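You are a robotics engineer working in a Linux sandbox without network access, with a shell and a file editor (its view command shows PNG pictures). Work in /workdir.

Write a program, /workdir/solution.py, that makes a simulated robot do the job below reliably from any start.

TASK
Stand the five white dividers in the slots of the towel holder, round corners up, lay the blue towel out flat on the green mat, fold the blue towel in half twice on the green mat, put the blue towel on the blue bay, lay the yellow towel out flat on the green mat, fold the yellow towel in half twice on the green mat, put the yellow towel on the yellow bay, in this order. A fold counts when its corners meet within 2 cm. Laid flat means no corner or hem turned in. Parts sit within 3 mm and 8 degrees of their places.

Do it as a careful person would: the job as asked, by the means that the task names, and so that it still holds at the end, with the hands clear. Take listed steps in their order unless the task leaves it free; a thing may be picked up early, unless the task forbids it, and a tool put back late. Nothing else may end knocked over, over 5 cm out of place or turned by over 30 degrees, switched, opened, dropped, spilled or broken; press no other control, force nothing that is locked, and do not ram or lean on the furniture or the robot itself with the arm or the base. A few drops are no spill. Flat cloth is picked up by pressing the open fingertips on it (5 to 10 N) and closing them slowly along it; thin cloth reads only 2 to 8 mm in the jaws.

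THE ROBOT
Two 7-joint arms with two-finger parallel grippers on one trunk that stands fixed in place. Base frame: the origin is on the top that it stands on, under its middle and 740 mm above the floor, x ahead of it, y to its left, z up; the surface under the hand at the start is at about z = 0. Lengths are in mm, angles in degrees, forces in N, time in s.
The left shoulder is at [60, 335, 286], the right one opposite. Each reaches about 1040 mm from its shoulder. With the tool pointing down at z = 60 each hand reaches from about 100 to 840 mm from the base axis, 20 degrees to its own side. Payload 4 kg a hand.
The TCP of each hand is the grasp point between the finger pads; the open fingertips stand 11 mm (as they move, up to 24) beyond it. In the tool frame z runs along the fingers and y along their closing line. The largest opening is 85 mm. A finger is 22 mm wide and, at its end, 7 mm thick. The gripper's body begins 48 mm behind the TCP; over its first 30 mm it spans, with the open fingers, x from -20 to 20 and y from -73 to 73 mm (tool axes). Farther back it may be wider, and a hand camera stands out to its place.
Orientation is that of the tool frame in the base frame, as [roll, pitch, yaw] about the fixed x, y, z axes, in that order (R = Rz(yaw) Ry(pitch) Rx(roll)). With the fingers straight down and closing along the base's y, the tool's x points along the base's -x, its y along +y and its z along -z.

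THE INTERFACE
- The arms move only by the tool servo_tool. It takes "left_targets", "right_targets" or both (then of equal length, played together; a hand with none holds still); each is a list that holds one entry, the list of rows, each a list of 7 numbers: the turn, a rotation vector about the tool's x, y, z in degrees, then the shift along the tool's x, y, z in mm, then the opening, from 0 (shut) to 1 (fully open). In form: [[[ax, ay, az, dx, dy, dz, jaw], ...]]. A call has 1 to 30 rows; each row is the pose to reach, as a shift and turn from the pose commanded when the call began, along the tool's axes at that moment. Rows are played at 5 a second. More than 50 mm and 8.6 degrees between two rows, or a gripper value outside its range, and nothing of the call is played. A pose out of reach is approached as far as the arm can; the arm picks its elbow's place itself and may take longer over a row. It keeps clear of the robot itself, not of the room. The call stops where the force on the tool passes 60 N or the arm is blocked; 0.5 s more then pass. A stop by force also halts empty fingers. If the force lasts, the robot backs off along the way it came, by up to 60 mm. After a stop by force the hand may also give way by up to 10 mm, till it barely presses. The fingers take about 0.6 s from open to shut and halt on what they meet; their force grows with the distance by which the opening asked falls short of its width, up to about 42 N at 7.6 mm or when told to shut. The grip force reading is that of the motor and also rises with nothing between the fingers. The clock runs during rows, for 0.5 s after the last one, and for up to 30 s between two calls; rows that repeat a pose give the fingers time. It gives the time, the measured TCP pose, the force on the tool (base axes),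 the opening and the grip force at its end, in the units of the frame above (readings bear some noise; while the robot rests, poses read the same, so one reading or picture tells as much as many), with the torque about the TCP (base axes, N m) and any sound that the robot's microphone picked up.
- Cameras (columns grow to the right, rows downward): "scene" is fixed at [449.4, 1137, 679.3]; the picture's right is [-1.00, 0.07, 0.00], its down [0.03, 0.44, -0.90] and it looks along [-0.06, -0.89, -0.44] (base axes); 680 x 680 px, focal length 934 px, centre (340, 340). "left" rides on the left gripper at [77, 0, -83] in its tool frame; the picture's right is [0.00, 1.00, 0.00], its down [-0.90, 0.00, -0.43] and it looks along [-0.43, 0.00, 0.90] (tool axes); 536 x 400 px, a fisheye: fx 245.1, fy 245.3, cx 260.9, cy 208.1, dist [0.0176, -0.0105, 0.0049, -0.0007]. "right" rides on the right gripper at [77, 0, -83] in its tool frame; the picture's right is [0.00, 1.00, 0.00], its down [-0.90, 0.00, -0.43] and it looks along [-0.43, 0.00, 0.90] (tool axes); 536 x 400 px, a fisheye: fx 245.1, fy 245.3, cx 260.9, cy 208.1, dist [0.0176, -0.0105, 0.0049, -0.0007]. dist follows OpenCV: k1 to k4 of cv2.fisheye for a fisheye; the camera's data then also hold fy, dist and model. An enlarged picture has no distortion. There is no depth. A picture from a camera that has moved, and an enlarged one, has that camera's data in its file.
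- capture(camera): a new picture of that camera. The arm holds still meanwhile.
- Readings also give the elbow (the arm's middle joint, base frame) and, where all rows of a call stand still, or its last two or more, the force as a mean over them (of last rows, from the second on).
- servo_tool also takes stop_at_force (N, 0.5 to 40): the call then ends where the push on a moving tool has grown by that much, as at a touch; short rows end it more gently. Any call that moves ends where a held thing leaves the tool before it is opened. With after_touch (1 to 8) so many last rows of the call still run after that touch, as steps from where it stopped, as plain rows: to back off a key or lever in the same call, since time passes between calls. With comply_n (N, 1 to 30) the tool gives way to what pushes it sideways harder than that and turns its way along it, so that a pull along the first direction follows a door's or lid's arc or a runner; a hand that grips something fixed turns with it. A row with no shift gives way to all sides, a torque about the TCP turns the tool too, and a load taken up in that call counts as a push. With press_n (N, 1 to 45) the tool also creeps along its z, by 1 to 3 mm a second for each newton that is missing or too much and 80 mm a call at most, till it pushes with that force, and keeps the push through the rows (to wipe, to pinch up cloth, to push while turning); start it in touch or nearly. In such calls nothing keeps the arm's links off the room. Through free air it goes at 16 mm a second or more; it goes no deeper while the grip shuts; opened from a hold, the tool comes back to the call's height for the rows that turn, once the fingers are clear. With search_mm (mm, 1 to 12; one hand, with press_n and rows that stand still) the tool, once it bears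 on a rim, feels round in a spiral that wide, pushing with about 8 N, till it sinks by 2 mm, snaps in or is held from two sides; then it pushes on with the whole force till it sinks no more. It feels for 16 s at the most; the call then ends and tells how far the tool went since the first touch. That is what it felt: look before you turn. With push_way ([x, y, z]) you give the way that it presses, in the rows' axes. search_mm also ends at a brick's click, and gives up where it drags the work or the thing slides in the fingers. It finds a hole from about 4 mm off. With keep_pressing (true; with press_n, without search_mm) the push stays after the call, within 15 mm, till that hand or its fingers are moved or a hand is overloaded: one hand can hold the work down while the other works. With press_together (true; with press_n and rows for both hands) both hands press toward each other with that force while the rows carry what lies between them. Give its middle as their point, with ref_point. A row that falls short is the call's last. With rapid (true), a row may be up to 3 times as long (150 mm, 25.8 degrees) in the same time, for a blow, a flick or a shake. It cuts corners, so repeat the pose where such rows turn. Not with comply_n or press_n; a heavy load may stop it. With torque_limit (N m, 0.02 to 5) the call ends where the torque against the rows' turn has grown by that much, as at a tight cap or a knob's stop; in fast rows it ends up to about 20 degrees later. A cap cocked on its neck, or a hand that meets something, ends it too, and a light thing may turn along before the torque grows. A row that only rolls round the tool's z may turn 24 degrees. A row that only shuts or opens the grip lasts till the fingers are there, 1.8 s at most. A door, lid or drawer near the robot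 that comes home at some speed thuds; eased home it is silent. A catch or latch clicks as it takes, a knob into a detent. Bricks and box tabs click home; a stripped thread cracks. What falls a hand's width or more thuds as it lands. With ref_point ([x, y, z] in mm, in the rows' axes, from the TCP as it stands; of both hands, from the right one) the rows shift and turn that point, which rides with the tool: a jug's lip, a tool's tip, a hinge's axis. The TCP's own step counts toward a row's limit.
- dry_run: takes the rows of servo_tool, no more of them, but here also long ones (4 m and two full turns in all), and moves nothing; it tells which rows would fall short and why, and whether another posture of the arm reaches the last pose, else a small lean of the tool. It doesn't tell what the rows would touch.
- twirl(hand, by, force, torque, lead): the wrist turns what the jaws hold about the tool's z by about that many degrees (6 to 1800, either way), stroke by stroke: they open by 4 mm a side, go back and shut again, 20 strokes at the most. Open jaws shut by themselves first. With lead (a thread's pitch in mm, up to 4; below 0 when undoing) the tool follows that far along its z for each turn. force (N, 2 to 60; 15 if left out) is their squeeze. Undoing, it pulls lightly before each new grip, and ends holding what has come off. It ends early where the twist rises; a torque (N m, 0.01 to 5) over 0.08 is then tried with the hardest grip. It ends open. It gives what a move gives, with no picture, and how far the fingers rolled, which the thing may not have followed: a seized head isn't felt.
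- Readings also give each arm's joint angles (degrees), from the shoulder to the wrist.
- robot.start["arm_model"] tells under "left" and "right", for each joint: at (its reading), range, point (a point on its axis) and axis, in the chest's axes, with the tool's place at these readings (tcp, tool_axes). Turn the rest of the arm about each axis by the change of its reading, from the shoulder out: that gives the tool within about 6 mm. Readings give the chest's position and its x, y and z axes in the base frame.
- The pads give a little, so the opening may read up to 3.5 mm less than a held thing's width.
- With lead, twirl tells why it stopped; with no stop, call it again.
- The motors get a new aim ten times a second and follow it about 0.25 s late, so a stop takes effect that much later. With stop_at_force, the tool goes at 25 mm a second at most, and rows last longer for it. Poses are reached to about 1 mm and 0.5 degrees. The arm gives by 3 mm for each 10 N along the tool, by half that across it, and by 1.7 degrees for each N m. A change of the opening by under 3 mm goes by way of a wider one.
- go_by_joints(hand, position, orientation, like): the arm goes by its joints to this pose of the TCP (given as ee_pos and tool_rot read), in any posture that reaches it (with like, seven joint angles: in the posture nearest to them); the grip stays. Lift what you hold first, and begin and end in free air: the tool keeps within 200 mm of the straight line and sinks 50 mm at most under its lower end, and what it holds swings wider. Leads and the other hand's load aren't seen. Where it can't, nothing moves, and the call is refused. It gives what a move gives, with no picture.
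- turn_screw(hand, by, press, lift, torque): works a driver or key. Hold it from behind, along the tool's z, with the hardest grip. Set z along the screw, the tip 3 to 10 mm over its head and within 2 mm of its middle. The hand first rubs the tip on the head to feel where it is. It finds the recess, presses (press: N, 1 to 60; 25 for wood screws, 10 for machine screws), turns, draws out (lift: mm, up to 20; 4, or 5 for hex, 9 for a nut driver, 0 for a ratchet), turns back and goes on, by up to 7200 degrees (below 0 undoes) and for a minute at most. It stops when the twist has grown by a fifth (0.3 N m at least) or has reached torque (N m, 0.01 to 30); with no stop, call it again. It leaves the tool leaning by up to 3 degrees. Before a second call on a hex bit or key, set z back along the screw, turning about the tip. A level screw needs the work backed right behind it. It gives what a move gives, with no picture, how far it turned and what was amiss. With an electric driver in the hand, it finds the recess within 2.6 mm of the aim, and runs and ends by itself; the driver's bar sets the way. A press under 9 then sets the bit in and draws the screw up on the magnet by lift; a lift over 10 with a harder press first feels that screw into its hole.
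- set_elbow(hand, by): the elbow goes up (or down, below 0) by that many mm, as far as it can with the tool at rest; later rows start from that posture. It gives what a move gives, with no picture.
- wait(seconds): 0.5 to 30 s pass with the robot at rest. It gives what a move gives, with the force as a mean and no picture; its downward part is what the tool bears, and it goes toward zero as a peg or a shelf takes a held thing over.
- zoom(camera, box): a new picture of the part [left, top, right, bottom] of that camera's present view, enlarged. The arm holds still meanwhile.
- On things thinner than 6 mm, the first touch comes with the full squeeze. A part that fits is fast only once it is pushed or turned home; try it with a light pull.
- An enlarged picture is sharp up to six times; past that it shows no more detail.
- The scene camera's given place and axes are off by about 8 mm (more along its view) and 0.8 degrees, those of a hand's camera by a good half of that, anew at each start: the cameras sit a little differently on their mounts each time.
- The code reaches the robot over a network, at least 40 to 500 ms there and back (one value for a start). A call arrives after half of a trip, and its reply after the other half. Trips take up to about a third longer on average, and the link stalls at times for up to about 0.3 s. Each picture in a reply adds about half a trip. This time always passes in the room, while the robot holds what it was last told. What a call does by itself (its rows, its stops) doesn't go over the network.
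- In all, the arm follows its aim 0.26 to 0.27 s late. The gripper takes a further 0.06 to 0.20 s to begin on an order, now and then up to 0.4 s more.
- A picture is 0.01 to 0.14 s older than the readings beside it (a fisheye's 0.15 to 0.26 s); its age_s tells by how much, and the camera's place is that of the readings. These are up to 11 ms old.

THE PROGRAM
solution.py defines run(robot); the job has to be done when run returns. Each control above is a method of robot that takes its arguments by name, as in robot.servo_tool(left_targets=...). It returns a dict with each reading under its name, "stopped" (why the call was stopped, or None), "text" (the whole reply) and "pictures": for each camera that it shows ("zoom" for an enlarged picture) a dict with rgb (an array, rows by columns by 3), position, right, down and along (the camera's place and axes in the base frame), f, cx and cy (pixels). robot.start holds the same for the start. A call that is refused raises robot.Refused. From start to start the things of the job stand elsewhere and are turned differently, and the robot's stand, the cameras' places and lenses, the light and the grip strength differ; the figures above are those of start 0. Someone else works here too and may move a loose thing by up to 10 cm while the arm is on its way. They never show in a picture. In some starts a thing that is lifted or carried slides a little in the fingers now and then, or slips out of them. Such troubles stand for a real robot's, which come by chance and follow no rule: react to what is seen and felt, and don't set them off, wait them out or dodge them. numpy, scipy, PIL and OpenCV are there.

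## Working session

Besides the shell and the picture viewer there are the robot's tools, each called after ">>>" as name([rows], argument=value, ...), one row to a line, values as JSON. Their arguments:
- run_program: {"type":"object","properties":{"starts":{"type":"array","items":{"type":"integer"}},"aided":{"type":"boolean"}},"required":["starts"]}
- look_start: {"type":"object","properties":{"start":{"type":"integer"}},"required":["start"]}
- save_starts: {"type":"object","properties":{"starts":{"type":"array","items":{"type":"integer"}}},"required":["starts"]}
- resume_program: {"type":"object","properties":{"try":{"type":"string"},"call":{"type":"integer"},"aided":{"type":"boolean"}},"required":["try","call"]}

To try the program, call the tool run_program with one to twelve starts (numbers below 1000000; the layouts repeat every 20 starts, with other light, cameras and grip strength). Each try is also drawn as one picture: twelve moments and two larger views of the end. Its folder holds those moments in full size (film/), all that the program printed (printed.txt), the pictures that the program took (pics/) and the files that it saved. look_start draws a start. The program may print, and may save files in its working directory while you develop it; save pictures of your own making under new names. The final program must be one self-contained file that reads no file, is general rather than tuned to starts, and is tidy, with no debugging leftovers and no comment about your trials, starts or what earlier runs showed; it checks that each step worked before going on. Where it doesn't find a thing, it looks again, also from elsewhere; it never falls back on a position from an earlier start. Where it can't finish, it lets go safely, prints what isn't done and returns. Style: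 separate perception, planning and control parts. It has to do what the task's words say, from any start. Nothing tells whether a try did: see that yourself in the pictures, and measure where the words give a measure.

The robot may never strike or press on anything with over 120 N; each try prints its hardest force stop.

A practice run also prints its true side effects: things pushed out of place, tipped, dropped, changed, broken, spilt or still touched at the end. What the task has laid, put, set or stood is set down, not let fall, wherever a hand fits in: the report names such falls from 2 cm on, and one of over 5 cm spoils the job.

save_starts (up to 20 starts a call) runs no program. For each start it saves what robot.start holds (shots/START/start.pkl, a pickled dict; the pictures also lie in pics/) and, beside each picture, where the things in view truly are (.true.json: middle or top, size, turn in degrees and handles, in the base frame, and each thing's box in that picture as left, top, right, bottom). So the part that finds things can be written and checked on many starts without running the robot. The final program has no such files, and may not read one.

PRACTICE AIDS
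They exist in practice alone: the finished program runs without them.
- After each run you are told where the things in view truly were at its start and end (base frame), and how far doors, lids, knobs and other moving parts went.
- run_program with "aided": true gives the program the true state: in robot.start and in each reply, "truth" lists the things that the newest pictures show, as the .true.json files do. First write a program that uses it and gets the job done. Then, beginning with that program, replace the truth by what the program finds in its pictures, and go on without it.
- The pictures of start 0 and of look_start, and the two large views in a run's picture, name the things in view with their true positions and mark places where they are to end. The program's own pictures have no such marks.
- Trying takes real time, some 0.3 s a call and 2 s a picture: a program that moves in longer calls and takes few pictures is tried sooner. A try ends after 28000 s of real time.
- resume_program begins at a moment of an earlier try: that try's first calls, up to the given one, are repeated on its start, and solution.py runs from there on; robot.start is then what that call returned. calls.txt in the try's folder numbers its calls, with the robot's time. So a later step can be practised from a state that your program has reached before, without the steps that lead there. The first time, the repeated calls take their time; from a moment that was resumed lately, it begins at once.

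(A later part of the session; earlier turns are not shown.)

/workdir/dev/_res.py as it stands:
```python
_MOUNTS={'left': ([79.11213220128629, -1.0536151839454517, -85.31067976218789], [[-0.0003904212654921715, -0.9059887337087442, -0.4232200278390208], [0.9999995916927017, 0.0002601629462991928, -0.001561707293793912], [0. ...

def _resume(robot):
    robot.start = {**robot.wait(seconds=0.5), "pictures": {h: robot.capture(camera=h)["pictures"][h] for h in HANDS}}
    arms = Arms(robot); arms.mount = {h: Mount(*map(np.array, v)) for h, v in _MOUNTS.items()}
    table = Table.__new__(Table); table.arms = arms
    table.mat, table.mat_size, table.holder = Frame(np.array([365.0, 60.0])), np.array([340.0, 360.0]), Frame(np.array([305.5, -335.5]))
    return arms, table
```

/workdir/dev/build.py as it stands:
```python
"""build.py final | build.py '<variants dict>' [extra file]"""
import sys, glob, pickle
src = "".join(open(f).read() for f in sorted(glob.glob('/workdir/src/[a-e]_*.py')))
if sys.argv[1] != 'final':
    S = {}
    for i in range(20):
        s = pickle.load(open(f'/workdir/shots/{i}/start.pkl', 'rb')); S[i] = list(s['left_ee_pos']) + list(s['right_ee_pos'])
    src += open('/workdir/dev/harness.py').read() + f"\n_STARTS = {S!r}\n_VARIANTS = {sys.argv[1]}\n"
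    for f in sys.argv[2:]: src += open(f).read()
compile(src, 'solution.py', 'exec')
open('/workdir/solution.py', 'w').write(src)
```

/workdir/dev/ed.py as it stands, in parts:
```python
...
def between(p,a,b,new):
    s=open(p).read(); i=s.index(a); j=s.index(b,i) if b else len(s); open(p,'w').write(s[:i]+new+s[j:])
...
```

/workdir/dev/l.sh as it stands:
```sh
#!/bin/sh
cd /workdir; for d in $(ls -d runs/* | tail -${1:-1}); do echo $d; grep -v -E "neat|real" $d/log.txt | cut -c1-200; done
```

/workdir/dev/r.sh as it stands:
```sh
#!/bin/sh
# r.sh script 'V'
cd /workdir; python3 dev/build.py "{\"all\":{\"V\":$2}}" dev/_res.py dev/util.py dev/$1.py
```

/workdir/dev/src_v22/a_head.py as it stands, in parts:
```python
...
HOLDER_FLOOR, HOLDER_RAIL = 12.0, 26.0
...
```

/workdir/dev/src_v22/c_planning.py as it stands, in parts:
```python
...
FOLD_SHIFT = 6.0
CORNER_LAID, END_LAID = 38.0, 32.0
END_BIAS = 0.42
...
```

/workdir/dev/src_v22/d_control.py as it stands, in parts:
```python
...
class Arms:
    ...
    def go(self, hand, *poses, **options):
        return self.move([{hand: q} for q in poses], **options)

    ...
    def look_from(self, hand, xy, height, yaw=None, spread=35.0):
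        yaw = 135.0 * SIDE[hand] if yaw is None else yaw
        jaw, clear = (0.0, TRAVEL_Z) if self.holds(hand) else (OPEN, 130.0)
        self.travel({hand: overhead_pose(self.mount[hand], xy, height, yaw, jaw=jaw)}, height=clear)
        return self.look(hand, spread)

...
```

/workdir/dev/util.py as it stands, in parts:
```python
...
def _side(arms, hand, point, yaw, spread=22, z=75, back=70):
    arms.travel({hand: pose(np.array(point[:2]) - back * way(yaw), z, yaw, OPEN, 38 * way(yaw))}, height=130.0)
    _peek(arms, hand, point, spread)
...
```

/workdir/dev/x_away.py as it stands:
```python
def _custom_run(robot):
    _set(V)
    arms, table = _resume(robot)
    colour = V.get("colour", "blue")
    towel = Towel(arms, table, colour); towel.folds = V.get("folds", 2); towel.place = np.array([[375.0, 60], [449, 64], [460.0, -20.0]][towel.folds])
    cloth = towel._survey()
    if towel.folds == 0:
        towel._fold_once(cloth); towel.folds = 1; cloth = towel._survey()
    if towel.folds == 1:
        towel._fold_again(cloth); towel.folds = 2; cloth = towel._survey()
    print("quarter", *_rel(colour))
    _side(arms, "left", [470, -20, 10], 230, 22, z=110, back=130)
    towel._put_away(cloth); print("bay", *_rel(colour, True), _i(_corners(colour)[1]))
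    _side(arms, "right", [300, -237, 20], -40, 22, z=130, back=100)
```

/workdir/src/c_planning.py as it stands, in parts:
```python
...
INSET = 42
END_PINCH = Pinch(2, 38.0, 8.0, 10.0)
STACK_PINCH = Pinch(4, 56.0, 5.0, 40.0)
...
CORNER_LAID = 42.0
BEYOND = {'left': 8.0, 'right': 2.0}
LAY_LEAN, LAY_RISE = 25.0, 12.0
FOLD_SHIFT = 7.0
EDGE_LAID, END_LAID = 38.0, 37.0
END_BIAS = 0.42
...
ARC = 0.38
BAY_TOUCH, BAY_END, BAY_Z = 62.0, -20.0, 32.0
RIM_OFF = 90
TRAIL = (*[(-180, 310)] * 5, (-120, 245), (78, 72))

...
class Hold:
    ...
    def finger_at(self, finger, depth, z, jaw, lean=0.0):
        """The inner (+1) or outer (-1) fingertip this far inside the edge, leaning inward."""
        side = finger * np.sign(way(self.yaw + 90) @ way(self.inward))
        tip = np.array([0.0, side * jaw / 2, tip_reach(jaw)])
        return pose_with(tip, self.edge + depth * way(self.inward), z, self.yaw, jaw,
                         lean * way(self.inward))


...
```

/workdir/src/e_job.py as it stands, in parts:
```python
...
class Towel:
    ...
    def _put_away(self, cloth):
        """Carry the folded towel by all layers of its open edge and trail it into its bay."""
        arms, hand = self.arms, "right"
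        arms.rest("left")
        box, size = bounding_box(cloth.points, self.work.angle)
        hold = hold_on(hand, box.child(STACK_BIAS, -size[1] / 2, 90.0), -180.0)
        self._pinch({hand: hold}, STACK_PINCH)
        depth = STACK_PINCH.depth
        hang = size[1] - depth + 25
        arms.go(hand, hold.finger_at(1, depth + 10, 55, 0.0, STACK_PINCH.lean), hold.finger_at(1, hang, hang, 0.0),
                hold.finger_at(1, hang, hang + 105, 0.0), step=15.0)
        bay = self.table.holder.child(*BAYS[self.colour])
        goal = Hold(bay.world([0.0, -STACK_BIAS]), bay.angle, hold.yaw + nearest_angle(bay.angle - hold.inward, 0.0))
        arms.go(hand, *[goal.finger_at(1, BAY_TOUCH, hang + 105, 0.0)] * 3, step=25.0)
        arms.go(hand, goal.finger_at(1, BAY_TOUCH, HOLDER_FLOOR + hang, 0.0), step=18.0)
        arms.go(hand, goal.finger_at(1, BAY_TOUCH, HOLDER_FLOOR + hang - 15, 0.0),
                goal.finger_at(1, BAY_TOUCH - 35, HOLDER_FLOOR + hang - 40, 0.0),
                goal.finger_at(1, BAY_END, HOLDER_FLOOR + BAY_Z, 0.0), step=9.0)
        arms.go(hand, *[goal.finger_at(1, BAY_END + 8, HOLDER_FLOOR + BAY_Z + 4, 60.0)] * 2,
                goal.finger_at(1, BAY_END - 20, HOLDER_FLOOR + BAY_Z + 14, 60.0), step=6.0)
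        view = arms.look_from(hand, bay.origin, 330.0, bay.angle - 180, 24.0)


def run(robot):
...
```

>>> resume_program(try="025_start20", call=110, aided=true)

```text
start 20: the program ran to its end; ended at 280 s after 29 calls; force stops 0; side effects: none; picture: runs/033_start20/film.png
truly, at the start (base frame, mm): white divider middle [599.0, -442.0, 44.0], turned 18.0 degrees; white divider middle [586.0, -402.0, 44.0], turned 18.0 degrees; white divider middle [573.0, -362.0, 44.0], turned 18.0 degrees; white divider middle [560.0, -322.0, 44.0], turned 18.0 degrees; white divider middle [547.0, -282.0, 44.0], turned 18.0 degrees; blue towel middle [281.0, 348.0, 23.0], its own corners [[221.0, 386.0, 3.0], [297.0, 330.0, 4.0], [364.0, 234.0, 12.0], [226.0, 411.0, 38.0]], 27% lying open; green mat top [365.0, 60.0, 0.0], turned -90.0 degrees; blue bay top [305.0, -237.0, 12.0], turned -90.0 degrees; yellow towel middle [481.0, 348.0, 23.0], its own corners [[421.0, 386.0, 3.0], [497.0, 330.0, 4.0], [566.0, 236.0, 12.0], [426.0, 409.0, 37.0]], 27% lying open; yellow bay top [305.0, -433.0, 12.0], turned -90.0 degrees; divider stand middle [573.0, -362.0, 9.0], turned 18.0 degrees; wooden towel holder middle [315.0, -335.0, 13.0], turned -90.0 degrees
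truly, at the end (base frame, mm): white divider middle [599.0, -442.0, 44.0], turned 18.0 degrees; white divider middle [586.0, -402.0, 44.0], turned 18.0 degrees; white divider middle [573.0, -362.0, 44.0], turned 18.0 degrees; white divider middle [560.0, -322.0, 44.0], turned 18.0 degrees; white divider middle [547.0, -282.0, 44.0], turned 18.0 degrees; blue towel middle [472.0, -34.0, 18.0], its own corners [[524.0, -79.0, 7.0], [521.0, -72.0, 3.0], [528.0, -89.0, 32.0], [517.0, -93.0, 3.0]], 25% lying open; green mat top [365.0, 60.0, 0.0], turned -90.0 degrees; blue bay top [305.0, -237.0, 12.0], turned -90.0 degrees; yellow towel middle [481.0, 348.0, 23.0], its own corners [[421.0, 386.0, 3.0], [497.0, 330.0, 4.0], [566.0, 236.0, 12.0], [426.0, 409.0, 37.0]], 27% lying open; yellow bay top [305.0, -433.0, 12.0], turned -90.0 degrees; divider stand middle [573.0, -362.0, 9.0], turned 18.0 degrees; wooden towel holder middle [315.0, -335.0, 13.0], turned -90.0 degrees
```

```bash
cd /workdir && sh dev/l.sh 1; python3 dev/v.py pics -:20:peek 300 6 nomark
```

```text
runs/033_start20
# 0 variant 19 {'V': {'edge': 'corner', 'depth': 66, 'h': 19}}
# 7 quarter [[-6,-2,6],[-6,-13,8],[-5,0,29]] [14 29] z1 3
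# 13 pinched [[-2,-5,3],[-7,-11,2],[17,-17,38]] [24 44] tipz 2.8 12.1 [458,-20,13]
# 16 lifting [[-2,-6,3],[-7,-11,2],[18,-17,37]] [25 44] tipz 46.4 11.5 [453,-17,30]
# 19 hanging [[-2,-5,3],[-7,-11,2],[18,-17,38]] [25 45] tipz 164.2 11.5 [421,20,135]
# 23 laid [[-3,-6,3],[-7,-11,3],[17,-17,38]] [24 44] tipz 15.2 11.5 [468,-30,18]
# 26 opened [[-1,-10,-6],[-5,-16,-5],[22,-22,30]] [31 44] tipz 16.8 44.7 [465,-27,20]
# 29 out [[3,-7,4],[-4,-21,0],[7,-17,29]] [21 34] tipz 96.9 44.7 [472,-34,18]
6 tiles
```

View /workdir/pics/sheet.jpg

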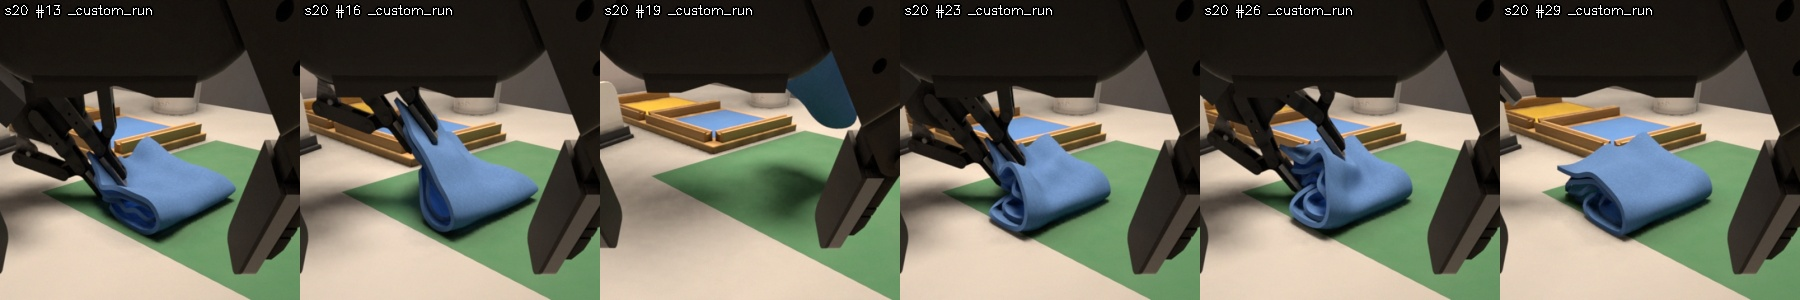

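```bash
cd /workdir && python3 - <<'E'
import sys; sys.path.insert(0,'dev'); from ed import *
between(J,'        arms.go(hand, *[goal.finger_at(1, BAY_END + 8','        view = arms.look_from(hand, bay.origin','''        arms.go(hand, *[goal.finger_at(1, BAY_END + x, HOLDER_FLOOR + z, jaw) for x, z, jaw in RELEASE], step=5.0)
''')
sub(C,'RIM_OFF = 90\n','RELEASE = ((8, 36, 60), (8, 36, 60), (-20, 46, 60))\n')
sub('dev/x_away.py','    _side(arms, "left", [470, -20, 10], 230, 22, z=110, back=130)\n','')
E
sh dev/r.sh x_away '{"BAY_Z":52,"BAY_END":-8,"RELEASE":((0,52,45),(0,52,45),(-35,36,45),(-55,36,45))}'
```

```text
(no output)
```

>>> resume_program(try="025_start20", call=110, aided=true)

```text
start 20: the program ran to its end; ended at 285 s after 22 calls; force stops 0; side effects: none; picture: runs/034_start20/film.png
truly, at the start (base frame, mm): white divider middle [599.0, -442.0, 44.0], turned 18.0 degrees; white divider middle [586.0, -402.0, 44.0], turned 18.0 degrees; white divider middle [573.0, -362.0, 44.0], turned 18.0 degrees; white divider middle [560.0, -322.0, 44.0], turned 18.0 degrees; white divider middle [547.0, -282.0, 44.0], turned 18.0 degrees; blue towel middle [281.0, 348.0, 23.0], its own corners [[221.0, 386.0, 3.0], [297.0, 330.0, 4.0], [364.0, 234.0, 12.0], [226.0, 411.0, 38.0]], 27% lying open; green mat top [365.0, 60.0, 0.0], turned -90.0 degrees; blue bay top [305.0, -237.0, 12.0], turned -90.0 degrees; yellow towel middle [481.0, 348.0, 23.0], its own corners [[421.0, 386.0, 3.0], [497.0, 330.0, 4.0], [566.0, 236.0, 12.0], [426.0, 409.0, 37.0]], 27% lying open; yellow bay top [305.0, -433.0, 12.0], turned -90.0 degrees; divider stand middle [573.0, -362.0, 9.0], turned 18.0 degrees; wooden towel holder middle [315.0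, -335.0, 13.0], turned -90.0 degrees
truly, at the end (base frame, mm): white divider middle [599.0, -442.0, 44.0], turned 18.0 degrees; white divider middle [586.0, -402.0, 44.0], turned 18.0 degrees; white divider middle [573.0, -362.0, 44.0], turned 18.0 degrees; white divider middle [560.0, -322.0, 44.0], turned 18.0 degrees; white divider middle [547.0, -282.0, 44.0], turned 18.0 degrees; blue towel middle [298.0, -243.0, 24.0], its own corners [[230.0, -298.0, 21.0], [232.0, -312.0, 17.0], [243.0, -304.0, 41.0], [224.0, -301.0, 26.0]], 26% lying open; green mat top [365.0, 60.0, 0.0], turned -90.0 degrees; blue bay top [305.0, -237.0, 12.0], turned -90.0 degrees; yellow towel middle [481.0, 348.0, 23.0], its own corners [[421.0, 386.0, 3.0], [497.0, 330.0, 4.0], [566.0, 236.0, 12.0], [426.0, 409.0, 37.0]], 27% lying open; yellow bay top [305.0, -433.0, 12.0], turned -90.0 degrees; wooden towel holder middle [315.0, -335.0, 13.0], turned -90.0 degrees; divider stand middle [573.0, -362.0, 9.0], turned 18.0 degrees
```

```bash
cd /workdir && sh dev/r.sh x_away '{"BAY_Z":30,"BAY_END":-10,"RELEASE":((0,28,32),(0,26,32),(-20,22,32),(-65,22,32))}'
```

```text
(no output)
```

>>> resume_program(try="025_start20", call=110, aided=true)

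```text
start 20: the program ran to its end; ended at 285 s after 22 calls; force stops 0; side effects: none; picture: runs/035_start20/film.png
truly, at the start (base frame, mm): white divider middle [599.0, -442.0, 44.0], turned 18.0 degrees; white divider middle [586.0, -402.0, 44.0], turned 18.0 degrees; white divider middle [573.0, -362.0, 44.0], turned 18.0 degrees; white divider middle [560.0, -322.0, 44.0], turned 18.0 degrees; white divider middle [547.0, -282.0, 44.0], turned 18.0 degrees; blue towel middle [281.0, 348.0, 23.0], its own corners [[221.0, 386.0, 3.0], [297.0, 330.0, 4.0], [364.0, 234.0, 12.0], [226.0, 411.0, 38.0]], 27% lying open; green mat top [365.0, 60.0, 0.0], turned -90.0 degrees; blue bay top [305.0, -237.0, 12.0], turned -90.0 degrees; yellow towel middle [481.0, 348.0, 23.0], its own corners [[421.0, 386.0, 3.0], [497.0, 330.0, 4.0], [566.0, 236.0, 12.0], [426.0, 409.0, 37.0]], 27% lying open; yellow bay top [305.0, -433.0, 12.0], turned -90.0 degrees; divider stand middle [573.0, -362.0, 9.0], turned 18.0 degrees; wooden towel holder middle [315.0, -335.0, 13.0], turned -90.0 degrees
truly, at the end (base frame, mm): white divider middle [599.0, -442.0, 44.0], turned 18.0 degrees; white divider middle [586.0, -402.0, 44.0], turned 18.0 degrees; white divider middle [573.0, -362.0, 44.0], turned 18.0 degrees; white divider middle [560.0, -322.0, 44.0], turned 18.0 degrees; white divider middle [547.0, -282.0, 44.0], turned 18.0 degrees; blue towel middle [255.0, -244.0, 24.0], its own corners [[190.0, -300.0, 18.0], [187.0, -306.0, 9.0], [193.0, -302.0, 41.0], [176.0, -298.0, 19.0]], 27% lying open; green mat top [365.0, 60.0, 0.0], turned -90.0 degrees; blue bay top [305.0, -237.0, 12.0], turned -90.0 degrees; yellow towel middle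 [481.0, 348.0, 23.0], its own corners [[421.0, 386.0, 3.0], [497.0, 330.0, 4.0], [566.0, 236.0, 12.0], [426.0, 409.0, 37.0]], 27% lying open; yellow bay top [305.0, -433.0, 12.0], turned -90.0 degrees; wooden towel holder middle [315.0, -335.0, 13.0], turned -90.0 degrees; divider stand middle [573.0, -362.0, 9.0], turned 18.0 degrees
```

```bash
cd /workdir && sh dev/l.sh 2
```

```text
runs/034_start20
# 0 variant 19 {'V': {'BAY_Z': 52, 'BAY_END': -8, 'RELEASE': ((0, 52, 45), (0, 52, 45), (-35, 36, 45), (-55, 36, 45))}}
# 7 quarter [[-6,-2,6],[-6,-13,8],[-5,0,29]] [14 29] z1 3
# 11 pinch [15.9]
# 19 bay [[-14,-2,4],[-11,-8,9],[-8,11,24]] [19 27] z1 17 [298,-243,24]
runs/035_start20
# 0 variant 19 {'V': {'BAY_Z': 30, 'BAY_END': -10, 'RELEASE': ((0, 28, 32), (0, 26, 32), (-20, 22, 32), (-65, 22, 32))}}
# 7 quarter [[-6,-2,6],[-6,-13,8],[-5,0,29]] [14 29] z1 3
# 11 pinch [16.4]
# 19 bay [[-6,3,9],[-8,-11,10],[-4,6,32]] [17 32] z1 9 [255,-244,24]
```

```bash
cd /workdir && python3 - <<'E'
import sys; sys.path.insert(0,'dev'); from ed import *
sub(C,'62.0, -20.0, 32.0','66.0, -14.0, 30.0','((8, 36, 60), (8, 36, 60), (-20, 46, 60))','((4, 32, 50), (4, 32, 50), (-30, 38, 50))','FOLD_SHIFT = 7.0','FOLD_SHIFT = 12.0','38.0, 37.0','38.0, 32.0',"{'left': 8.0, 'right': 2.0}","{'left': 11.0, 'right': 6.0}")
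v={"all":{"SLOTS":(),"ROUNDS":9}}
for i in range(12):
    v[i]={}
    if i<8: v[i]["BY_EDGE"]=1
    if i%2: v[i]["END_PINCH"]=(2,38,6,35)
import subprocess; subprocess.run(['python3','dev/build.py',repr(v)])
E
```

```text
(no output)
```

>>> run_program(starts=[0,1,2,3,4,5,6,7,8,9,10,11], aided=true)

```text
start 0: the program ran to its end; ended at 581 s after 211 calls; force stops 0; side effects: none; picture: runs/036_start0/film.png
truly, at the start (base frame, mm): white divider middle [599.0, -442.0, 44.0], turned 18.0 degrees; white divider middle [586.0, -402.0, 44.0], turned 18.0 degrees; white divider middle [573.0, -362.0, 44.0], turned 18.0 degrees; white divider middle [560.0, -322.0, 44.0], turned 18.0 degrees; white divider middle [547.0, -282.0, 44.0], turned 18.0 degrees; blue towel middle [281.0, 348.0, 23.0], its own corners [[221.0, 386.0, 3.0], [297.0, 330.0, 4.0], [364.0, 234.0, 12.0], [226.0, 411.0, 38.0]], 27% lying open; green mat top [365.0, 60.0, 0.0], turned -90.0 degrees; blue bay top [305.0, -237.0, 12.0], turned -90.0 degrees; yellow towel middle [481.0, 348.0, 23.0], its own corners [[421.0, 386.0, 3.0], [497.0, 330.0, 4.0], [566.0, 236.0, 12.0], [426.0, 409.0, 37.0]], 27% lying open; yellow bay top [305.0, -433.0, 12.0], turned -90.0 degrees; divider stand middle [573.0, -362.0, 9.0], turned 18.0 degrees; wooden towel holder middle [315.0, -335.0, 13.0], turned -90.0 degrees
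truly, at the end (base frame, mm): white divider middle [599.0, -442.0, 44.0], turned 18.0 degrees; white divider middle [586.0, -402.0, 44.0], turned 18.0 degrees; white divider middle [573.0, -362.0, 44.0], turned 18.0 degrees; white divider middle [560.0, -322.0, 44.0], turned 18.0 degrees; white divider middle [547.0, -282.0, 44.0], turned 18.0 degrees; blue towel middle [309.0, -239.0, 27.0], its own corners [[227.0, -293.0, 15.0], [236.0, -235.0, 24.0], [254.0, -298.0, 27.0], [260.0, -322.0, 16.0]], 29% lying open; green mat top [365.0, 60.0, 0.0], turned -90.0 degrees; blue bay top [305.0, -237.0, 12.0], turned -90.0 degrees; yellow towel middle [304.0, -441.0, 24.0], its own corners [[228.0, -501.0, 15.0], [261.0, -514.0, 17.0], [244.0, -494.0, 40.0], [223.0, -493.0, 21.0]], 29% lying open; yellow bay top [305.0, -433.0, 12.0], turned -90.0 degrees; divider stand middle [573.0, -362.0, 9.0], turned 18.0 degrees; wooden towel holder middle [315.0, -335.0, 13.0], turned -90.0 degrees

start 1: the program ran to its end; ended at 530 s after 193 calls; force stops 0; side effects: none; picture: runs/036_start1/film.png
truly, at the start (base frame, mm): white divider middle [578.0, -422.0, 44.0], turned -9.0 degrees; white divider middle [584.0, -380.0, 44.0], turned -9.0 degrees; white divider middle [591.0, -339.0, 44.0], turned -9.0 degrees; white divider middle [598.0, -297.0, 44.0], turned -9.0 degrees; white divider middle [605.0, -256.0, 44.0], turned -9.0 degrees; blue towel middle [281.0, 348.0, 23.0], its own corners [[221.0, 386.0, 3.0], [297.0, 330.0, 4.0], [364.0, 234.0, 12.0], [226.0, 411.0, 38.0]], 27% lying open; green mat top [365.0, 60.0, 0.0], turned -90.0 degrees; blue bay top [305.0, -237.0, 12.0], turned -90.0 degrees; yellow towel middle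 [481.0, 348.0, 23.0], its own corners [[421.0, 386.0, 3.0], [497.0, 330.0, 4.0], [566.0, 236.0, 12.0], [426.0, 409.0, 37.0]], 27% lying open; yellow bay top [305.0, -433.0, 12.0], turned -90.0 degrees; wooden towel holder middle [315.0, -335.0, 13.0], turned -90.0 degrees; divider stand middle [591.0, -339.0, 9.0], turned -9.0 degrees
truly, at the end (base frame, mm): white divider middle [578.0, -422.0, 44.0], turned -9.0 degrees; white divider middle [584.0, -380.0, 44.0], turned -9.0 degrees; white divider middle [591.0, -339.0, 44.0], turned -9.0 degrees; white divider middle [598.0, -297.0, 44.0], turned -9.0 degrees; white divider middle [605.0, -256.0, 44.0], turned -9.0 degrees; blue towel middle [368.0, 51.0, 3.0], its own corners [[504.0, 189.0, 3.0], [509.0, -76.0, 4.0], [237.0, -92.0, 6.0], [230.0, 182.0, 3.0]], 100% lying open; green mat top [365.0, 60.0, 0.0], turned -90.0 degrees; blue bay top [305.0, -237.0, 12.0], turned -90.0 degrees; yellow towel middle [481.0, 348.0, 23.0], its own corners [[421.0, 386.0, 3.0], [497.0, 330.0, 4.0], [566.0, 236.0, 12.0], [426.0, 409.0, 37.0]], 27% lying open; yellow bay top [305.0, -433.0, 12.0], turned -90.0 degrees; divider stand middle [591.0, -339.0, 9.0], turned -9.0 degrees; wooden towel holder middle [315.0, -335.0, 13.0], turned -90.0 degrees

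start 2: the program ran to its end; ended at 498 s after 192 calls; force stops 0; side effects: towel blue is still touched; picture: runs/036_start2/film.png
truly, at the start (base frame, mm): white divider middle [542.0, -426.0, 44.0], turned -4.0 degrees; white divider middle [545.0, -384.0, 44.0], turned -4.0 degrees; white divider middle [548.0, -342.0, 44.0], turned -4.0 degrees; white divider middle [551.0, -300.0, 44.0], turned -4.0 degrees; white divider middle [553.0, -258.0, 44.0], turned -4.0 degrees; blue towel middle [281.0, 348.0, 23.0], its own corners [[221.0, 386.0, 3.0], [297.0, 330.0, 4.0], [364.0, 234.0, 12.0], [226.0, 411.0, 38.0]], 27% lying open; green mat top [365.0, 60.0, 0.0], turned -90.0 degrees; blue bay top [305.0, -237.0, 12.0], turned -90.0 degrees; yellow towel middle [481.0, 348.0, 23.0], its own corners [[421.0, 386.0, 3.0], [497.0, 330.0, 4.0], [566.0, 236.0, 12.0], [426.0, 409.0, 37.0]], 27% lying open; yellow bay top [305.0, -433.0, 12.0], turned -90.0 degrees; divider stand middle [548.0, -342.0, 9.0], turned -4.0 degrees; wooden towel holder middle [315.0, -335.0, 13.0], turned -90.0 degrees
truly, at the end (base frame, mm): white divider middle [542.0, -426.0, 44.0], turned -4.0 degrees; white divider middle [545.0, -384.0, 44.0], turned -4.0 degrees; white divider middle [548.0, -342.0, 44.0], turned -4.0 degrees; white divider middle [551.0, -300.0, 44.0], turned -4.0 degrees; white divider middle [553.0, -258.0, 44.0], turned -4.0 degrees; blue towel middle [548.0, 112.0, 19.0], its own corners [[501.0, 61.0, 3.0], [536.0, 142.0, 3.0], [581.0, 151.0, 3.0], [543.0, 63.0, 3.0]], 25% lying open; green mat top [365.0, 60.0, 0.0], turned -90.0 degrees; blue bay top [305.0, -237.0, 12.0], turned -90.0 degrees; yellow towel middle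 [481.0, 348.0, 23.0], its own corners [[421.0, 386.0, 3.0], [497.0, 330.0, 4.0], [566.0, 236.0, 12.0], [426.0, 409.0, 37.0]], 27% lying open; yellow bay top [305.0, -433.0, 12.0], turned -90.0 degrees; divider stand middle [548.0, -342.0, 9.0], turned -4.0 degrees; wooden towel holder middle [315.0, -335.0, 13.0], turned -90.0 degrees

start 3: the program ran to its end; ended at 504 s after 185 calls; force stops 0; side effects: towel blue is still touched; picture: runs/036_start3/film.png
truly, at the start (base frame, mm): white divider middle [599.0, -400.0, 44.0], turned -1.0 degrees; white divider middle [600.0, -358.0, 44.0], turned -1.0 degrees; white divider middle [600.0, -316.0, 44.0], turned -1.0 degrees; white divider middle [601.0, -274.0, 44.0], turned -1.0 degrees; white divider middle [602.0, -232.0, 44.0], turned -1.0 degrees; blue towel middle [281.0, 348.0, 23.0], its own corners [[221.0, 386.0, 3.0], [297.0, 330.0, 4.0], [364.0, 234.0, 12.0], [226.0, 411.0, 38.0]], 27% lying open; green mat top [365.0, 60.0, 0.0], turned -90.0 degrees; blue bay top [305.0, -237.0, 12.0], turned -90.0 degrees; yellow towel middle [481.0, 348.0, 23.0], its own corners [[421.0, 386.0, 3.0], [497.0, 330.0, 4.0], [566.0, 236.0, 12.0], [426.0, 409.0, 37.0]], 27% lying open; yellow bay top [305.0, -433.0, 12.0], turned -90.0 degrees; divider stand middle [600.0, -316.0, 9.0], turned -1.0 degrees; wooden towel holder middle [315.0, -335.0, 13.0], turned -90.0 degrees
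truly, at the end (base frame, mm): white divider middle [599.0, -400.0, 44.0], turned -1.0 degrees; white divider middle [600.0, -358.0, 44.0], turned -1.0 degrees; white divider middle [600.0, -316.0, 44.0], turned -1.0 degrees; white divider middle [601.0, -274.0, 44.0], turned -1.0 degrees; white divider middle [602.0, -232.0, 44.0], turned -1.0 degrees; blue towel middle [518.0, 99.0, 15.0], its own corners [[376.0, 85.0, 13.0], [427.0, 10.0, 15.0], [550.0, 54.0, 4.0], [500.0, 144.0, 3.0]], 43% lying open; green mat top [365.0, 60.0, 0.0], turned -90.0 degrees; blue bay top [305.0, -237.0, 12.0], turned -90.0 degrees; yellow towel middle [481.0, 348.0, 23.0], its own corners [[421.0, 386.0, 3.0], [497.0, 330.0, 4.0], [566.0, 236.0, 12.0], [426.0, 409.0, 37.0]], 27% lying open; yellow bay top [305.0, -433.0, 12.0], turned -90.0 degrees; wooden towel holder middle [315.0, -335.0, 13.0], turned -90.0 degrees; divider stand middle [600.0, -316.0, 9.0], turned -1.0 degrees; teal striped die middle [515.0, 185.0, -327.0], turned -90.0 degrees

start 4: the program ran to its end; ended at 530 s after 190 calls; force stops 0; side effects: none; picture: runs/036_start4/film.png
truly, at the start (base frame, mm): white divider middle [559.0, -425.0, 44.0], turned 7.0 degrees; white divider middle [554.0, -383.0, 44.0], turned 7.0 degrees; white divider middle [548.0, -342.0, 44.0], turned 7.0 degrees; white divider middle [543.0, -300.0, 44.0], turned 7.0 degrees; white divider middle [538.0, -258.0, 44.0], turned 7.0 degrees; blue towel middle [281.0, 348.0, 23.0], its own corners [[221.0, 386.0, 3.0], [297.0, 330.0, 4.0], [364.0, 234.0, 12.0], [226.0, 411.0, 38.0]], 27% lying open; green mat top [365.0, 60.0, 0.0], turned -90.0 degrees; blue bay top [305.0, -237.0, 12.0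], turned -90.0 degrees; yellow towel middle [481.0, 348.0, 23.0], its own corners [[421.0, 386.0, 3.0], [497.0, 330.0, 4.0], [566.0, 236.0, 12.0], [426.0, 409.0, 37.0]], 27% lying open; yellow bay top [305.0, -433.0, 12.0], turned -90.0 degrees; divider stand middle [548.0, -342.0, 9.0], turned 7.0 degrees; wooden towel holder middle [315.0, -335.0, 13.0], turned -90.0 degrees
truly, at the end (base frame, mm): white divider middle [559.0, -425.0, 44.0], turned 7.0 degrees; white divider middle [554.0, -383.0, 44.0], turned 7.0 degrees; white divider middle [548.0, -342.0, 44.0], turned 7.0 degrees; white divider middle [543.0, -300.0, 44.0], turned 7.0 degrees; white divider middle [538.0, -258.0, 44.0], turned 7.0 degrees; blue towel middle [455.0, -17.0, 12.0], its own corners [[523.0, -71.0, 4.0], [502.0, -85.0, 20.0], [518.0, -89.0, 11.0], [523.0, -86.0, 6.0]], 26% lying open; green mat top [365.0, 60.0, 0.0], turned -90.0 degrees; blue bay top [305.0, -237.0, 12.0], turned -90.0 degrees; yellow towel middle [481.0, 348.0, 23.0], its own corners [[421.0, 386.0, 3.0], [497.0, 330.0, 4.0], [566.0, 236.0, 12.0], [426.0, 409.0, 37.0]], 27% lying open; yellow bay top [305.0, -433.0, 12.0], turned -90.0 degrees; divider stand middle [548.0, -342.0, 9.0], turned 7.0 degrees; wooden towel holder middle [315.0, -335.0, 13.0], turned -90.0 degrees

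start 5: the program ran to its end; ended at 574 s after 224 calls; force stops 0; side effects: none; picture: runs/036_start5/film.png
truly, at the start (base frame, mm): white divider middle [565.0, -410.0, 44.0], turned -21.0 degrees; white divider middle [580.0, -370.0, 44.0], turned -21.0 degrees; white divider middle [595.0, -331.0, 44.0], turned -21.0 degrees; white divider middle [610.0, -292.0, 44.0], turned -21.0 degrees; white divider middle [624.0, -253.0, 44.0], turned -21.0 degrees; blue towel middle [281.0, 348.0, 23.0], its own corners [[221.0, 386.0, 3.0], [297.0, 330.0, 4.0], [364.0, 234.0, 12.0], [226.0, 411.0, 38.0]], 27% lying open; green mat top [365.0, 60.0, 0.0], turned -90.0 degrees; blue bay top [305.0, -237.0, 12.0], turned -90.0 degrees; yellow towel middle [481.0, 348.0, 23.0], its own corners [[421.0, 386.0, 3.0], [497.0, 330.0, 4.0], [566.0, 236.0, 12.0], [426.0, 409.0, 37.0]], 27% lying open; yellow bay top [305.0, -433.0, 12.0], turned -90.0 degrees; divider stand middle [595.0, -331.0, 9.0], turned -21.0 degrees; wooden towel holder middle [315.0, -335.0, 13.0], turned -90.0 degrees
truly, at the end (base frame, mm): white divider middle [565.0, -410.0, 44.0], turned -21.0 degrees; white divider middle [580.0, -370.0, 44.0], turned -21.0 degrees; white divider middle [595.0, -331.0, 44.0], turned -21.0 degrees; white divider middle [610.0, -292.0, 44.0], turned -21.0 degrees; white divider middle [624.0, -253.0, 44.0], turned -21.0 degrees; blue towel middle [314.0, -250.0, 25.0], its own corners [[236.0, -306.0, 15.0], [302.0, -324.0, 22.0], [243.0, -300.0, 31.0], [222.0, -301.0, 16.0]], 30% lying open; green mat top [365.0, 60.0, 0.0], turned -90.0 degrees; blue bay top [305.0, -238.0, 12.0], turned -90.0 degrees; yellow towel middle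 [306.0, -441.0, 24.0], its own corners [[227.0, -492.0, 15.0], [262.0, -516.0, 20.0], [242.0, -494.0, 40.0], [222.0, -493.0, 20.0]], 30% lying open; yellow bay top [305.0, -433.0, 12.0], turned -90.0 degrees; divider stand middle [595.0, -331.0, 9.0], turned -21.0 degrees; wooden towel holder middle [315.0, -335.0, 13.0], turned -90.0 degrees

start 6: the program ran to its end; ended at 540 s after 210 calls; force stops 0; side effects: none; picture: runs/036_start6/film.png
truly, at the start (base frame, mm): white divider middle [557.0, -441.0, 44.0], turned -6.0 degrees; white divider middle [561.0, -399.0, 44.0], turned -6.0 degrees; white divider middle [566.0, -358.0, 44.0], turned -6.0 degrees; white divider middle [570.0, -316.0, 44.0], turned -6.0 degrees; white divider middle [575.0, -274.0, 44.0], turned -6.0 degrees; blue towel middle [281.0, 348.0, 23.0], its own corners [[221.0, 386.0, 3.0], [297.0, 330.0, 4.0], [364.0, 234.0, 12.0], [226.0, 411.0, 38.0]], 27% lying open; green mat top [365.0, 60.0, 0.0], turned -90.0 degrees; blue bay top [305.0, -237.0, 12.0], turned -90.0 degrees; yellow towel middle [481.0, 348.0, 23.0], its own corners [[421.0, 386.0, 3.0], [497.0, 330.0, 4.0], [566.0, 236.0, 12.0], [426.0, 409.0, 37.0]], 27% lying open; yellow bay top [305.0, -433.0, 12.0], turned -90.0 degrees; wooden towel holder middle [315.0, -335.0, 13.0], turned -90.0 degrees; divider stand middle [566.0, -358.0, 9.0], turned -6.0 degrees
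truly, at the end (base frame, mm): white divider middle [557.0, -441.0, 44.0], turned -6.0 degrees; white divider middle [561.0, -399.0, 44.0], turned -6.0 degrees; white divider middle [566.0, -358.0, 44.0], turned -6.0 degrees; white divider middle [570.0, -316.0, 44.0], turned -6.0 degrees; white divider middle [575.0, -274.0, 44.0], turned -6.0 degrees; blue towel middle [317.0, -242.0, 26.0], its own corners [[246.0, -302.0, 15.0], [301.0, -324.0, 22.0], [256.0, -307.0, 38.0], [230.0, -300.0, 18.0]], 30% lying open; green mat top [365.0, 60.0, 0.0], turned -90.0 degrees; blue bay top [305.0, -237.0, 12.0], turned -90.0 degrees; yellow towel middle [308.0, -439.0, 26.0], its own corners [[239.0, -504.0, 15.0], [288.0, -519.0, 22.0], [253.0, -502.0, 41.0], [229.0, -504.0, 20.0]], 29% lying open; yellow bay top [305.0, -433.0, 12.0], turned -90.0 degrees; divider stand middle [566.0, -358.0, 9.0], turned -6.0 degrees; wooden towel holder middle [315.0, -335.0, 13.0], turned -90.0 degrees

start 7: the program ran to its end; ended at 518 s after 200 calls; force stops 0; side effects: none; picture: runs/036_start7/film.png
truly, at the start (base frame, mm): white divider middle [558.0, -388.0, 44.0], turned -11.0 degrees; white divider middle [566.0, -346.0, 44.0], turned -11.0 degrees; white divider middle [574.0, -305.0, 44.0], turned -11.0 degrees; white divider middle [582.0, -264.0, 44.0], turned -11.0 degrees; white divider middle [590.0, -223.0, 44.0], turned -11.0 degrees; blue towel middle [281.0, 348.0, 23.0], its own corners [[221.0, 386.0, 3.0], [297.0, 330.0, 4.0], [364.0, 234.0, 12.0], [226.0, 411.0, 38.0]], 27% lying open; green mat top [365.0, 60.0, 0.0], turned -90.0 degrees; blue bay top [305.0, -237.0, 12.0], turned -90.0 degrees; yellow towel middle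 [481.0, 348.0, 23.0], its own corners [[421.0, 386.0, 3.0], [497.0, 330.0, 4.0], [566.0, 236.0, 12.0], [426.0, 409.0, 37.0]], 27% lying open; yellow bay top [305.0, -433.0, 12.0], turned -90.0 degrees; divider stand middle [574.0, -305.0, 9.0], turned -11.0 degrees; wooden towel holder middle [315.0, -335.0, 13.0], turned -90.0 degrees
truly, at the end (base frame, mm): white divider middle [558.0, -388.0, 44.0], turned -11.0 degrees; white divider middle [566.0, -346.0, 44.0], turned -11.0 degrees; white divider middle [574.0, -305.0, 44.0], turned -11.0 degrees; white divider middle [582.0, -264.0, 44.0], turned -11.0 degrees; white divider middle [590.0, -223.0, 44.0], turned -11.0 degrees; blue towel middle [309.0, -248.0, 25.0], its own corners [[238.0, -298.0, 15.0], [265.0, -308.0, 19.0], [240.0, -301.0, 38.0], [226.0, -299.0, 15.0]], 29% lying open; green mat top [365.0, 60.0, 0.0], turned -90.0 degrees; blue bay top [305.0, -237.0, 12.0], turned -90.0 degrees; yellow towel middle [309.0, -441.0, 25.0], its own corners [[234.0, -497.0, 15.0], [286.0, -519.0, 23.0], [244.0, -498.0, 35.0], [222.0, -495.0, 17.0]], 30% lying open; yellow bay top [305.0, -433.0, 12.0], turned -90.0 degrees; divider stand middle [574.0, -305.0, 9.0], turned -11.0 degrees; wooden towel holder middle [315.0, -335.0, 13.0], turned -90.0 degrees

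start 8: the program ran to its end; ended at 524 s after 207 calls; force stops 0; side effects: none; picture: runs/036_start8/film.png
truly, at the start (base frame, mm): white divider middle [612.0, -402.0, 44.0], turned 11.0 degrees; white divider middle [604.0, -361.0, 44.0], turned 11.0 degrees; white divider middle [596.0, -320.0, 44.0], turned 11.0 degrees; white divider middle [588.0, -279.0, 44.0], turned 11.0 degrees; white divider middle [580.0, -238.0, 44.0], turned 11.0 degrees; blue towel middle [281.0, 348.0, 23.0], its own corners [[221.0, 386.0, 3.0], [297.0, 330.0, 4.0], [364.0, 234.0, 12.0], [226.0, 411.0, 38.0]], 27% lying open; green mat top [365.0, 60.0, 0.0], turned -90.0 degrees; blue bay top [305.0, -237.0, 12.0], turned -90.0 degrees; yellow towel middle [481.0, 348.0, 23.0], its own corners [[421.0, 386.0, 3.0], [497.0, 330.0, 4.0], [566.0, 236.0, 12.0], [426.0, 409.0, 37.0]], 27% lying open; yellow bay top [305.0, -433.0, 12.0], turned -90.0 degrees; divider stand middle [596.0, -320.0, 9.0], turned 11.0 degrees; wooden towel holder middle [315.0, -335.0, 13.0], turned -90.0 degrees
truly, at the end (base frame, mm): white divider middle [612.0, -402.0, 44.0], turned 11.0 degrees; white divider middle [604.0, -361.0, 44.0], turned 11.0 degrees; white divider middle [596.0, -320.0, 44.0], turned 11.0 degrees; white divider middle [588.0, -279.0, 44.0], turned 11.0 degrees; white divider middle [580.0, -238.0, 44.0], turned 11.0 degrees; blue towel middle [309.0, -246.0, 24.0], its own corners [[251.0, -311.0, 15.0], [249.0, -297.0, 33.0], [230.0, -294.0, 21.0], [232.0, -304.0, 16.0]], 29% lying open; green mat top [365.0, 60.0, 0.0], turned -90.0 degrees; blue bay top [305.0, -237.0, 12.0], turned -90.0 degrees; yellow towel middle [300.0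, -438.0, 24.0], its own corners [[232.0, -494.0, 22.0], [227.0, -492.0, 16.0], [242.0, -496.0, 44.0], [220.0, -489.0, 24.0]], 27% lying open; yellow bay top [305.0, -433.0, 12.0], turned -90.0 degrees; wooden towel holder middle [315.0, -335.0, 13.0], turned -90.0 degrees; divider stand middle [596.0, -320.0, 9.0], turned 11.0 degrees

start 9: the program ran to its end; ended at 494 s after 199 calls; force stops 0; side effects: none; picture: runs/036_start9/film.png
truly, at the start (base frame, mm): white divider middle [580.0, -417.0, 44.0], turned 13.0 degrees; white divider middle [571.0, -376.0, 44.0], turned 13.0 degrees; white divider middle [562.0, -335.0, 44.0], turned 13.0 degrees; white divider middle [553.0, -294.0, 44.0], turned 13.0 degrees; white divider middle [544.0, -253.0, 44.0], turned 13.0 degrees; blue towel middle [281.0, 348.0, 23.0], its own corners [[221.0, 386.0, 3.0], [297.0, 330.0, 4.0], [364.0, 234.0, 12.0], [226.0, 411.0, 38.0]], 27% lying open; green mat top [365.0, 60.0, 0.0], turned -90.0 degrees; blue bay top [305.0, -237.0, 12.0], turned -90.0 degrees; yellow towel middle [481.0, 348.0, 23.0], its own corners [[421.0, 386.0, 3.0], [497.0, 330.0, 4.0], [566.0, 236.0, 12.0], [426.0, 409.0, 37.0]], 27% lying open; yellow bay top [305.0, -433.0, 12.0], turned -90.0 degrees; divider stand middle [562.0, -335.0, 9.0], turned 13.0 degrees; wooden towel holder middle [315.0, -335.0, 13.0], turned -90.0 degrees
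truly, at the end (base frame, mm): white divider middle [580.0, -417.0, 44.0], turned 13.0 degrees; white divider middle [571.0, -376.0, 44.0], turned 13.0 degrees; white divider middle [562.0, -335.0, 44.0], turned 13.0 degrees; white divider middle [553.0, -294.0, 44.0], turned 13.0 degrees; white divider middle [544.0, -253.0, 44.0], turned 13.0 degrees; blue towel middle [310.0, -244.0, 25.0], its own corners [[291.0, -324.0, 21.0], [243.0, -306.0, 25.0], [238.0, -308.0, 15.0], [230.0, -287.0, 15.0]], 29% lying open; green mat top [365.0, 60.0, 0.0], turned -90.0 degrees; blue bay top [305.0, -237.0, 12.0], turned -90.0 degrees; yellow towel middle [299.0, -436.0, 25.0], its own corners [[219.0, -489.0, 21.0], [233.0, -495.0, 16.0], [237.0, -500.0, 39.0], [233.0, -498.0, 31.0]], 27% lying open; yellow bay top [305.0, -433.0, 12.0], turned -90.0 degrees; divider stand middle [562.0, -335.0, 9.0], turned 13.0 degrees; wooden towel holder middle [315.0, -335.0, 13.0], turned -90.0 degrees

start 10: the program ran to its end; ended at 574 s after 206 calls; force stops 0; side effects: none; picture: runs/036_start10/film.png
truly, at the start (base frame, mm): white divider middle [570.0, -441.0, 44.0], turned 3.0 degrees; white divider middle [567.0, -399.0, 44.0], turned 3.0 degrees; white divider middle [565.0, -357.0, 44.0], turned 3.0 degrees; white divider middle [562.0, -315.0, 44.0], turned 3.0 degrees; white divider middle [560.0, -273.0, 44.0], turned 3.0 degrees; blue towel middle [281.0, 348.0, 23.0], its own corners [[221.0, 386.0, 3.0], [297.0, 330.0, 4.0], [364.0, 234.0, 12.0], [226.0, 411.0, 38.0]], 27% lying open; green mat top [365.0, 60.0, 0.0], turned -90.0 degrees; blue bay top [305.0, -237.0, 12.0], turned -90.0 degrees; yellow towel middle [481.0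, 348.0, 23.0], its own corners [[421.0, 386.0, 3.0], [497.0, 330.0, 4.0], [566.0, 236.0, 12.0], [426.0, 409.0, 37.0]], 27% lying open; yellow bay top [305.0, -433.0, 12.0], turned -90.0 degrees; wooden towel holder middle [315.0, -335.0, 13.0], turned -90.0 degrees; divider stand middle [565.0, -357.0, 9.0], turned 3.0 degrees
truly, at the end (base frame, mm): white divider middle [570.0, -441.0, 44.0], turned 3.0 degrees; white divider middle [567.0, -399.0, 44.0], turned 3.0 degrees; white divider middle [565.0, -357.0, 44.0], turned 3.0 degrees; white divider middle [562.0, -315.0, 44.0], turned 3.0 degrees; white divider middle [560.0, -273.0, 44.0], turned 3.0 degrees; blue towel middle [300.0, -243.0, 25.0], its own corners [[230.0, -302.0, 21.0], [233.0, -306.0, 16.0], [237.0, -303.0, 40.0], [233.0, -306.0, 26.0]], 26% lying open; green mat top [365.0, 60.0, 0.0], turned -90.0 degrees; blue bay top [305.0, -237.0, 12.0], turned -90.0 degrees; yellow towel middle [299.0, -440.0, 24.0], its own corners [[227.0, -496.0, 20.0], [234.0, -506.0, 18.0], [243.0, -502.0, 39.0], [224.0, -498.0, 25.0]], 27% lying open; yellow bay top [305.0, -433.0, 12.0], turned -90.0 degrees; divider stand middle [565.0, -357.0, 9.0], turned 3.0 degrees; wooden towel holder middle [315.0, -335.0, 13.0], turned -90.0 degrees

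start 11: the program ran to its end; ended at 574 s after 222 calls; force stops 0; side effects: none; picture: runs/036_start11/film.png
truly, at the start (base frame, mm): white divider middle [594.0, -413.0, 44.0], turned 6.0 degrees; white divider middle [589.0, -371.0, 44.0], turned 6.0 degrees; white divider middle [585.0, -329.0, 44.0], turned 6.0 degrees; white divider middle [580.0, -288.0, 44.0], turned 6.0 degrees; white divider middle [576.0, -246.0, 44.0], turned 6.0 degrees; blue towel middle [281.0, 348.0, 23.0], its own corners [[221.0, 386.0, 3.0], [297.0, 330.0, 4.0], [364.0, 234.0, 12.0], [226.0, 411.0, 38.0]], 27% lying open; green mat top [365.0, 60.0, 0.0], turned -90.0 degrees; blue bay top [305.0, -237.0, 12.0], turned -90.0 degrees; yellow towel middle [481.0, 348.0, 23.0], its own corners [[421.0, 386.0, 3.0], [497.0, 330.0, 4.0], [566.0, 236.0, 12.0], [426.0, 409.0, 37.0]], 27% lying open; yellow bay top [305.0, -433.0, 12.0], turned -90.0 degrees; wooden towel holder middle [315.0, -335.0, 13.0], turned -90.0 degrees; divider stand middle [585.0, -329.0, 9.0], turned 6.0 degrees
truly, at the end (base frame, mm): white divider middle [594.0, -413.0, 44.0], turned 6.0 degrees; white divider middle [589.0, -371.0, 44.0], turned 6.0 degrees; white divider middle [585.0, -329.0, 44.0], turned 6.0 degrees; white divider middle [580.0, -288.0, 44.0], turned 6.0 degrees; white divider middle [576.0, -246.0, 44.0], turned 6.0 degrees; blue towel middle [306.0, -243.0, 25.0], its own corners [[228.0, -292.0, 15.0], [219.0, -298.0, 19.0], [240.0, -304.0, 26.0], [300.0, -324.0, 26.0]], 30% lying open; green mat top [365.0, 60.0, 0.0], turned -90.0 degrees; blue bay top [305.0, -237.0, 12.0], turned -90.0 degrees; yellow towel middle [299.0, -436.0,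 25.0], its own corners [[234.0, -480.0, 21.0], [231.0, -499.0, 20.0], [239.0, -501.0, 39.0], [223.0, -492.0, 19.0]], 28% lying open; yellow bay top [305.0, -433.0, 12.0], turned -90.0 degrees; divider stand middle [585.0, -329.0, 9.0], turned 6.0 degrees; wooden towel holder middle [315.0, -335.0, 13.0], turned -90.0 degrees
```

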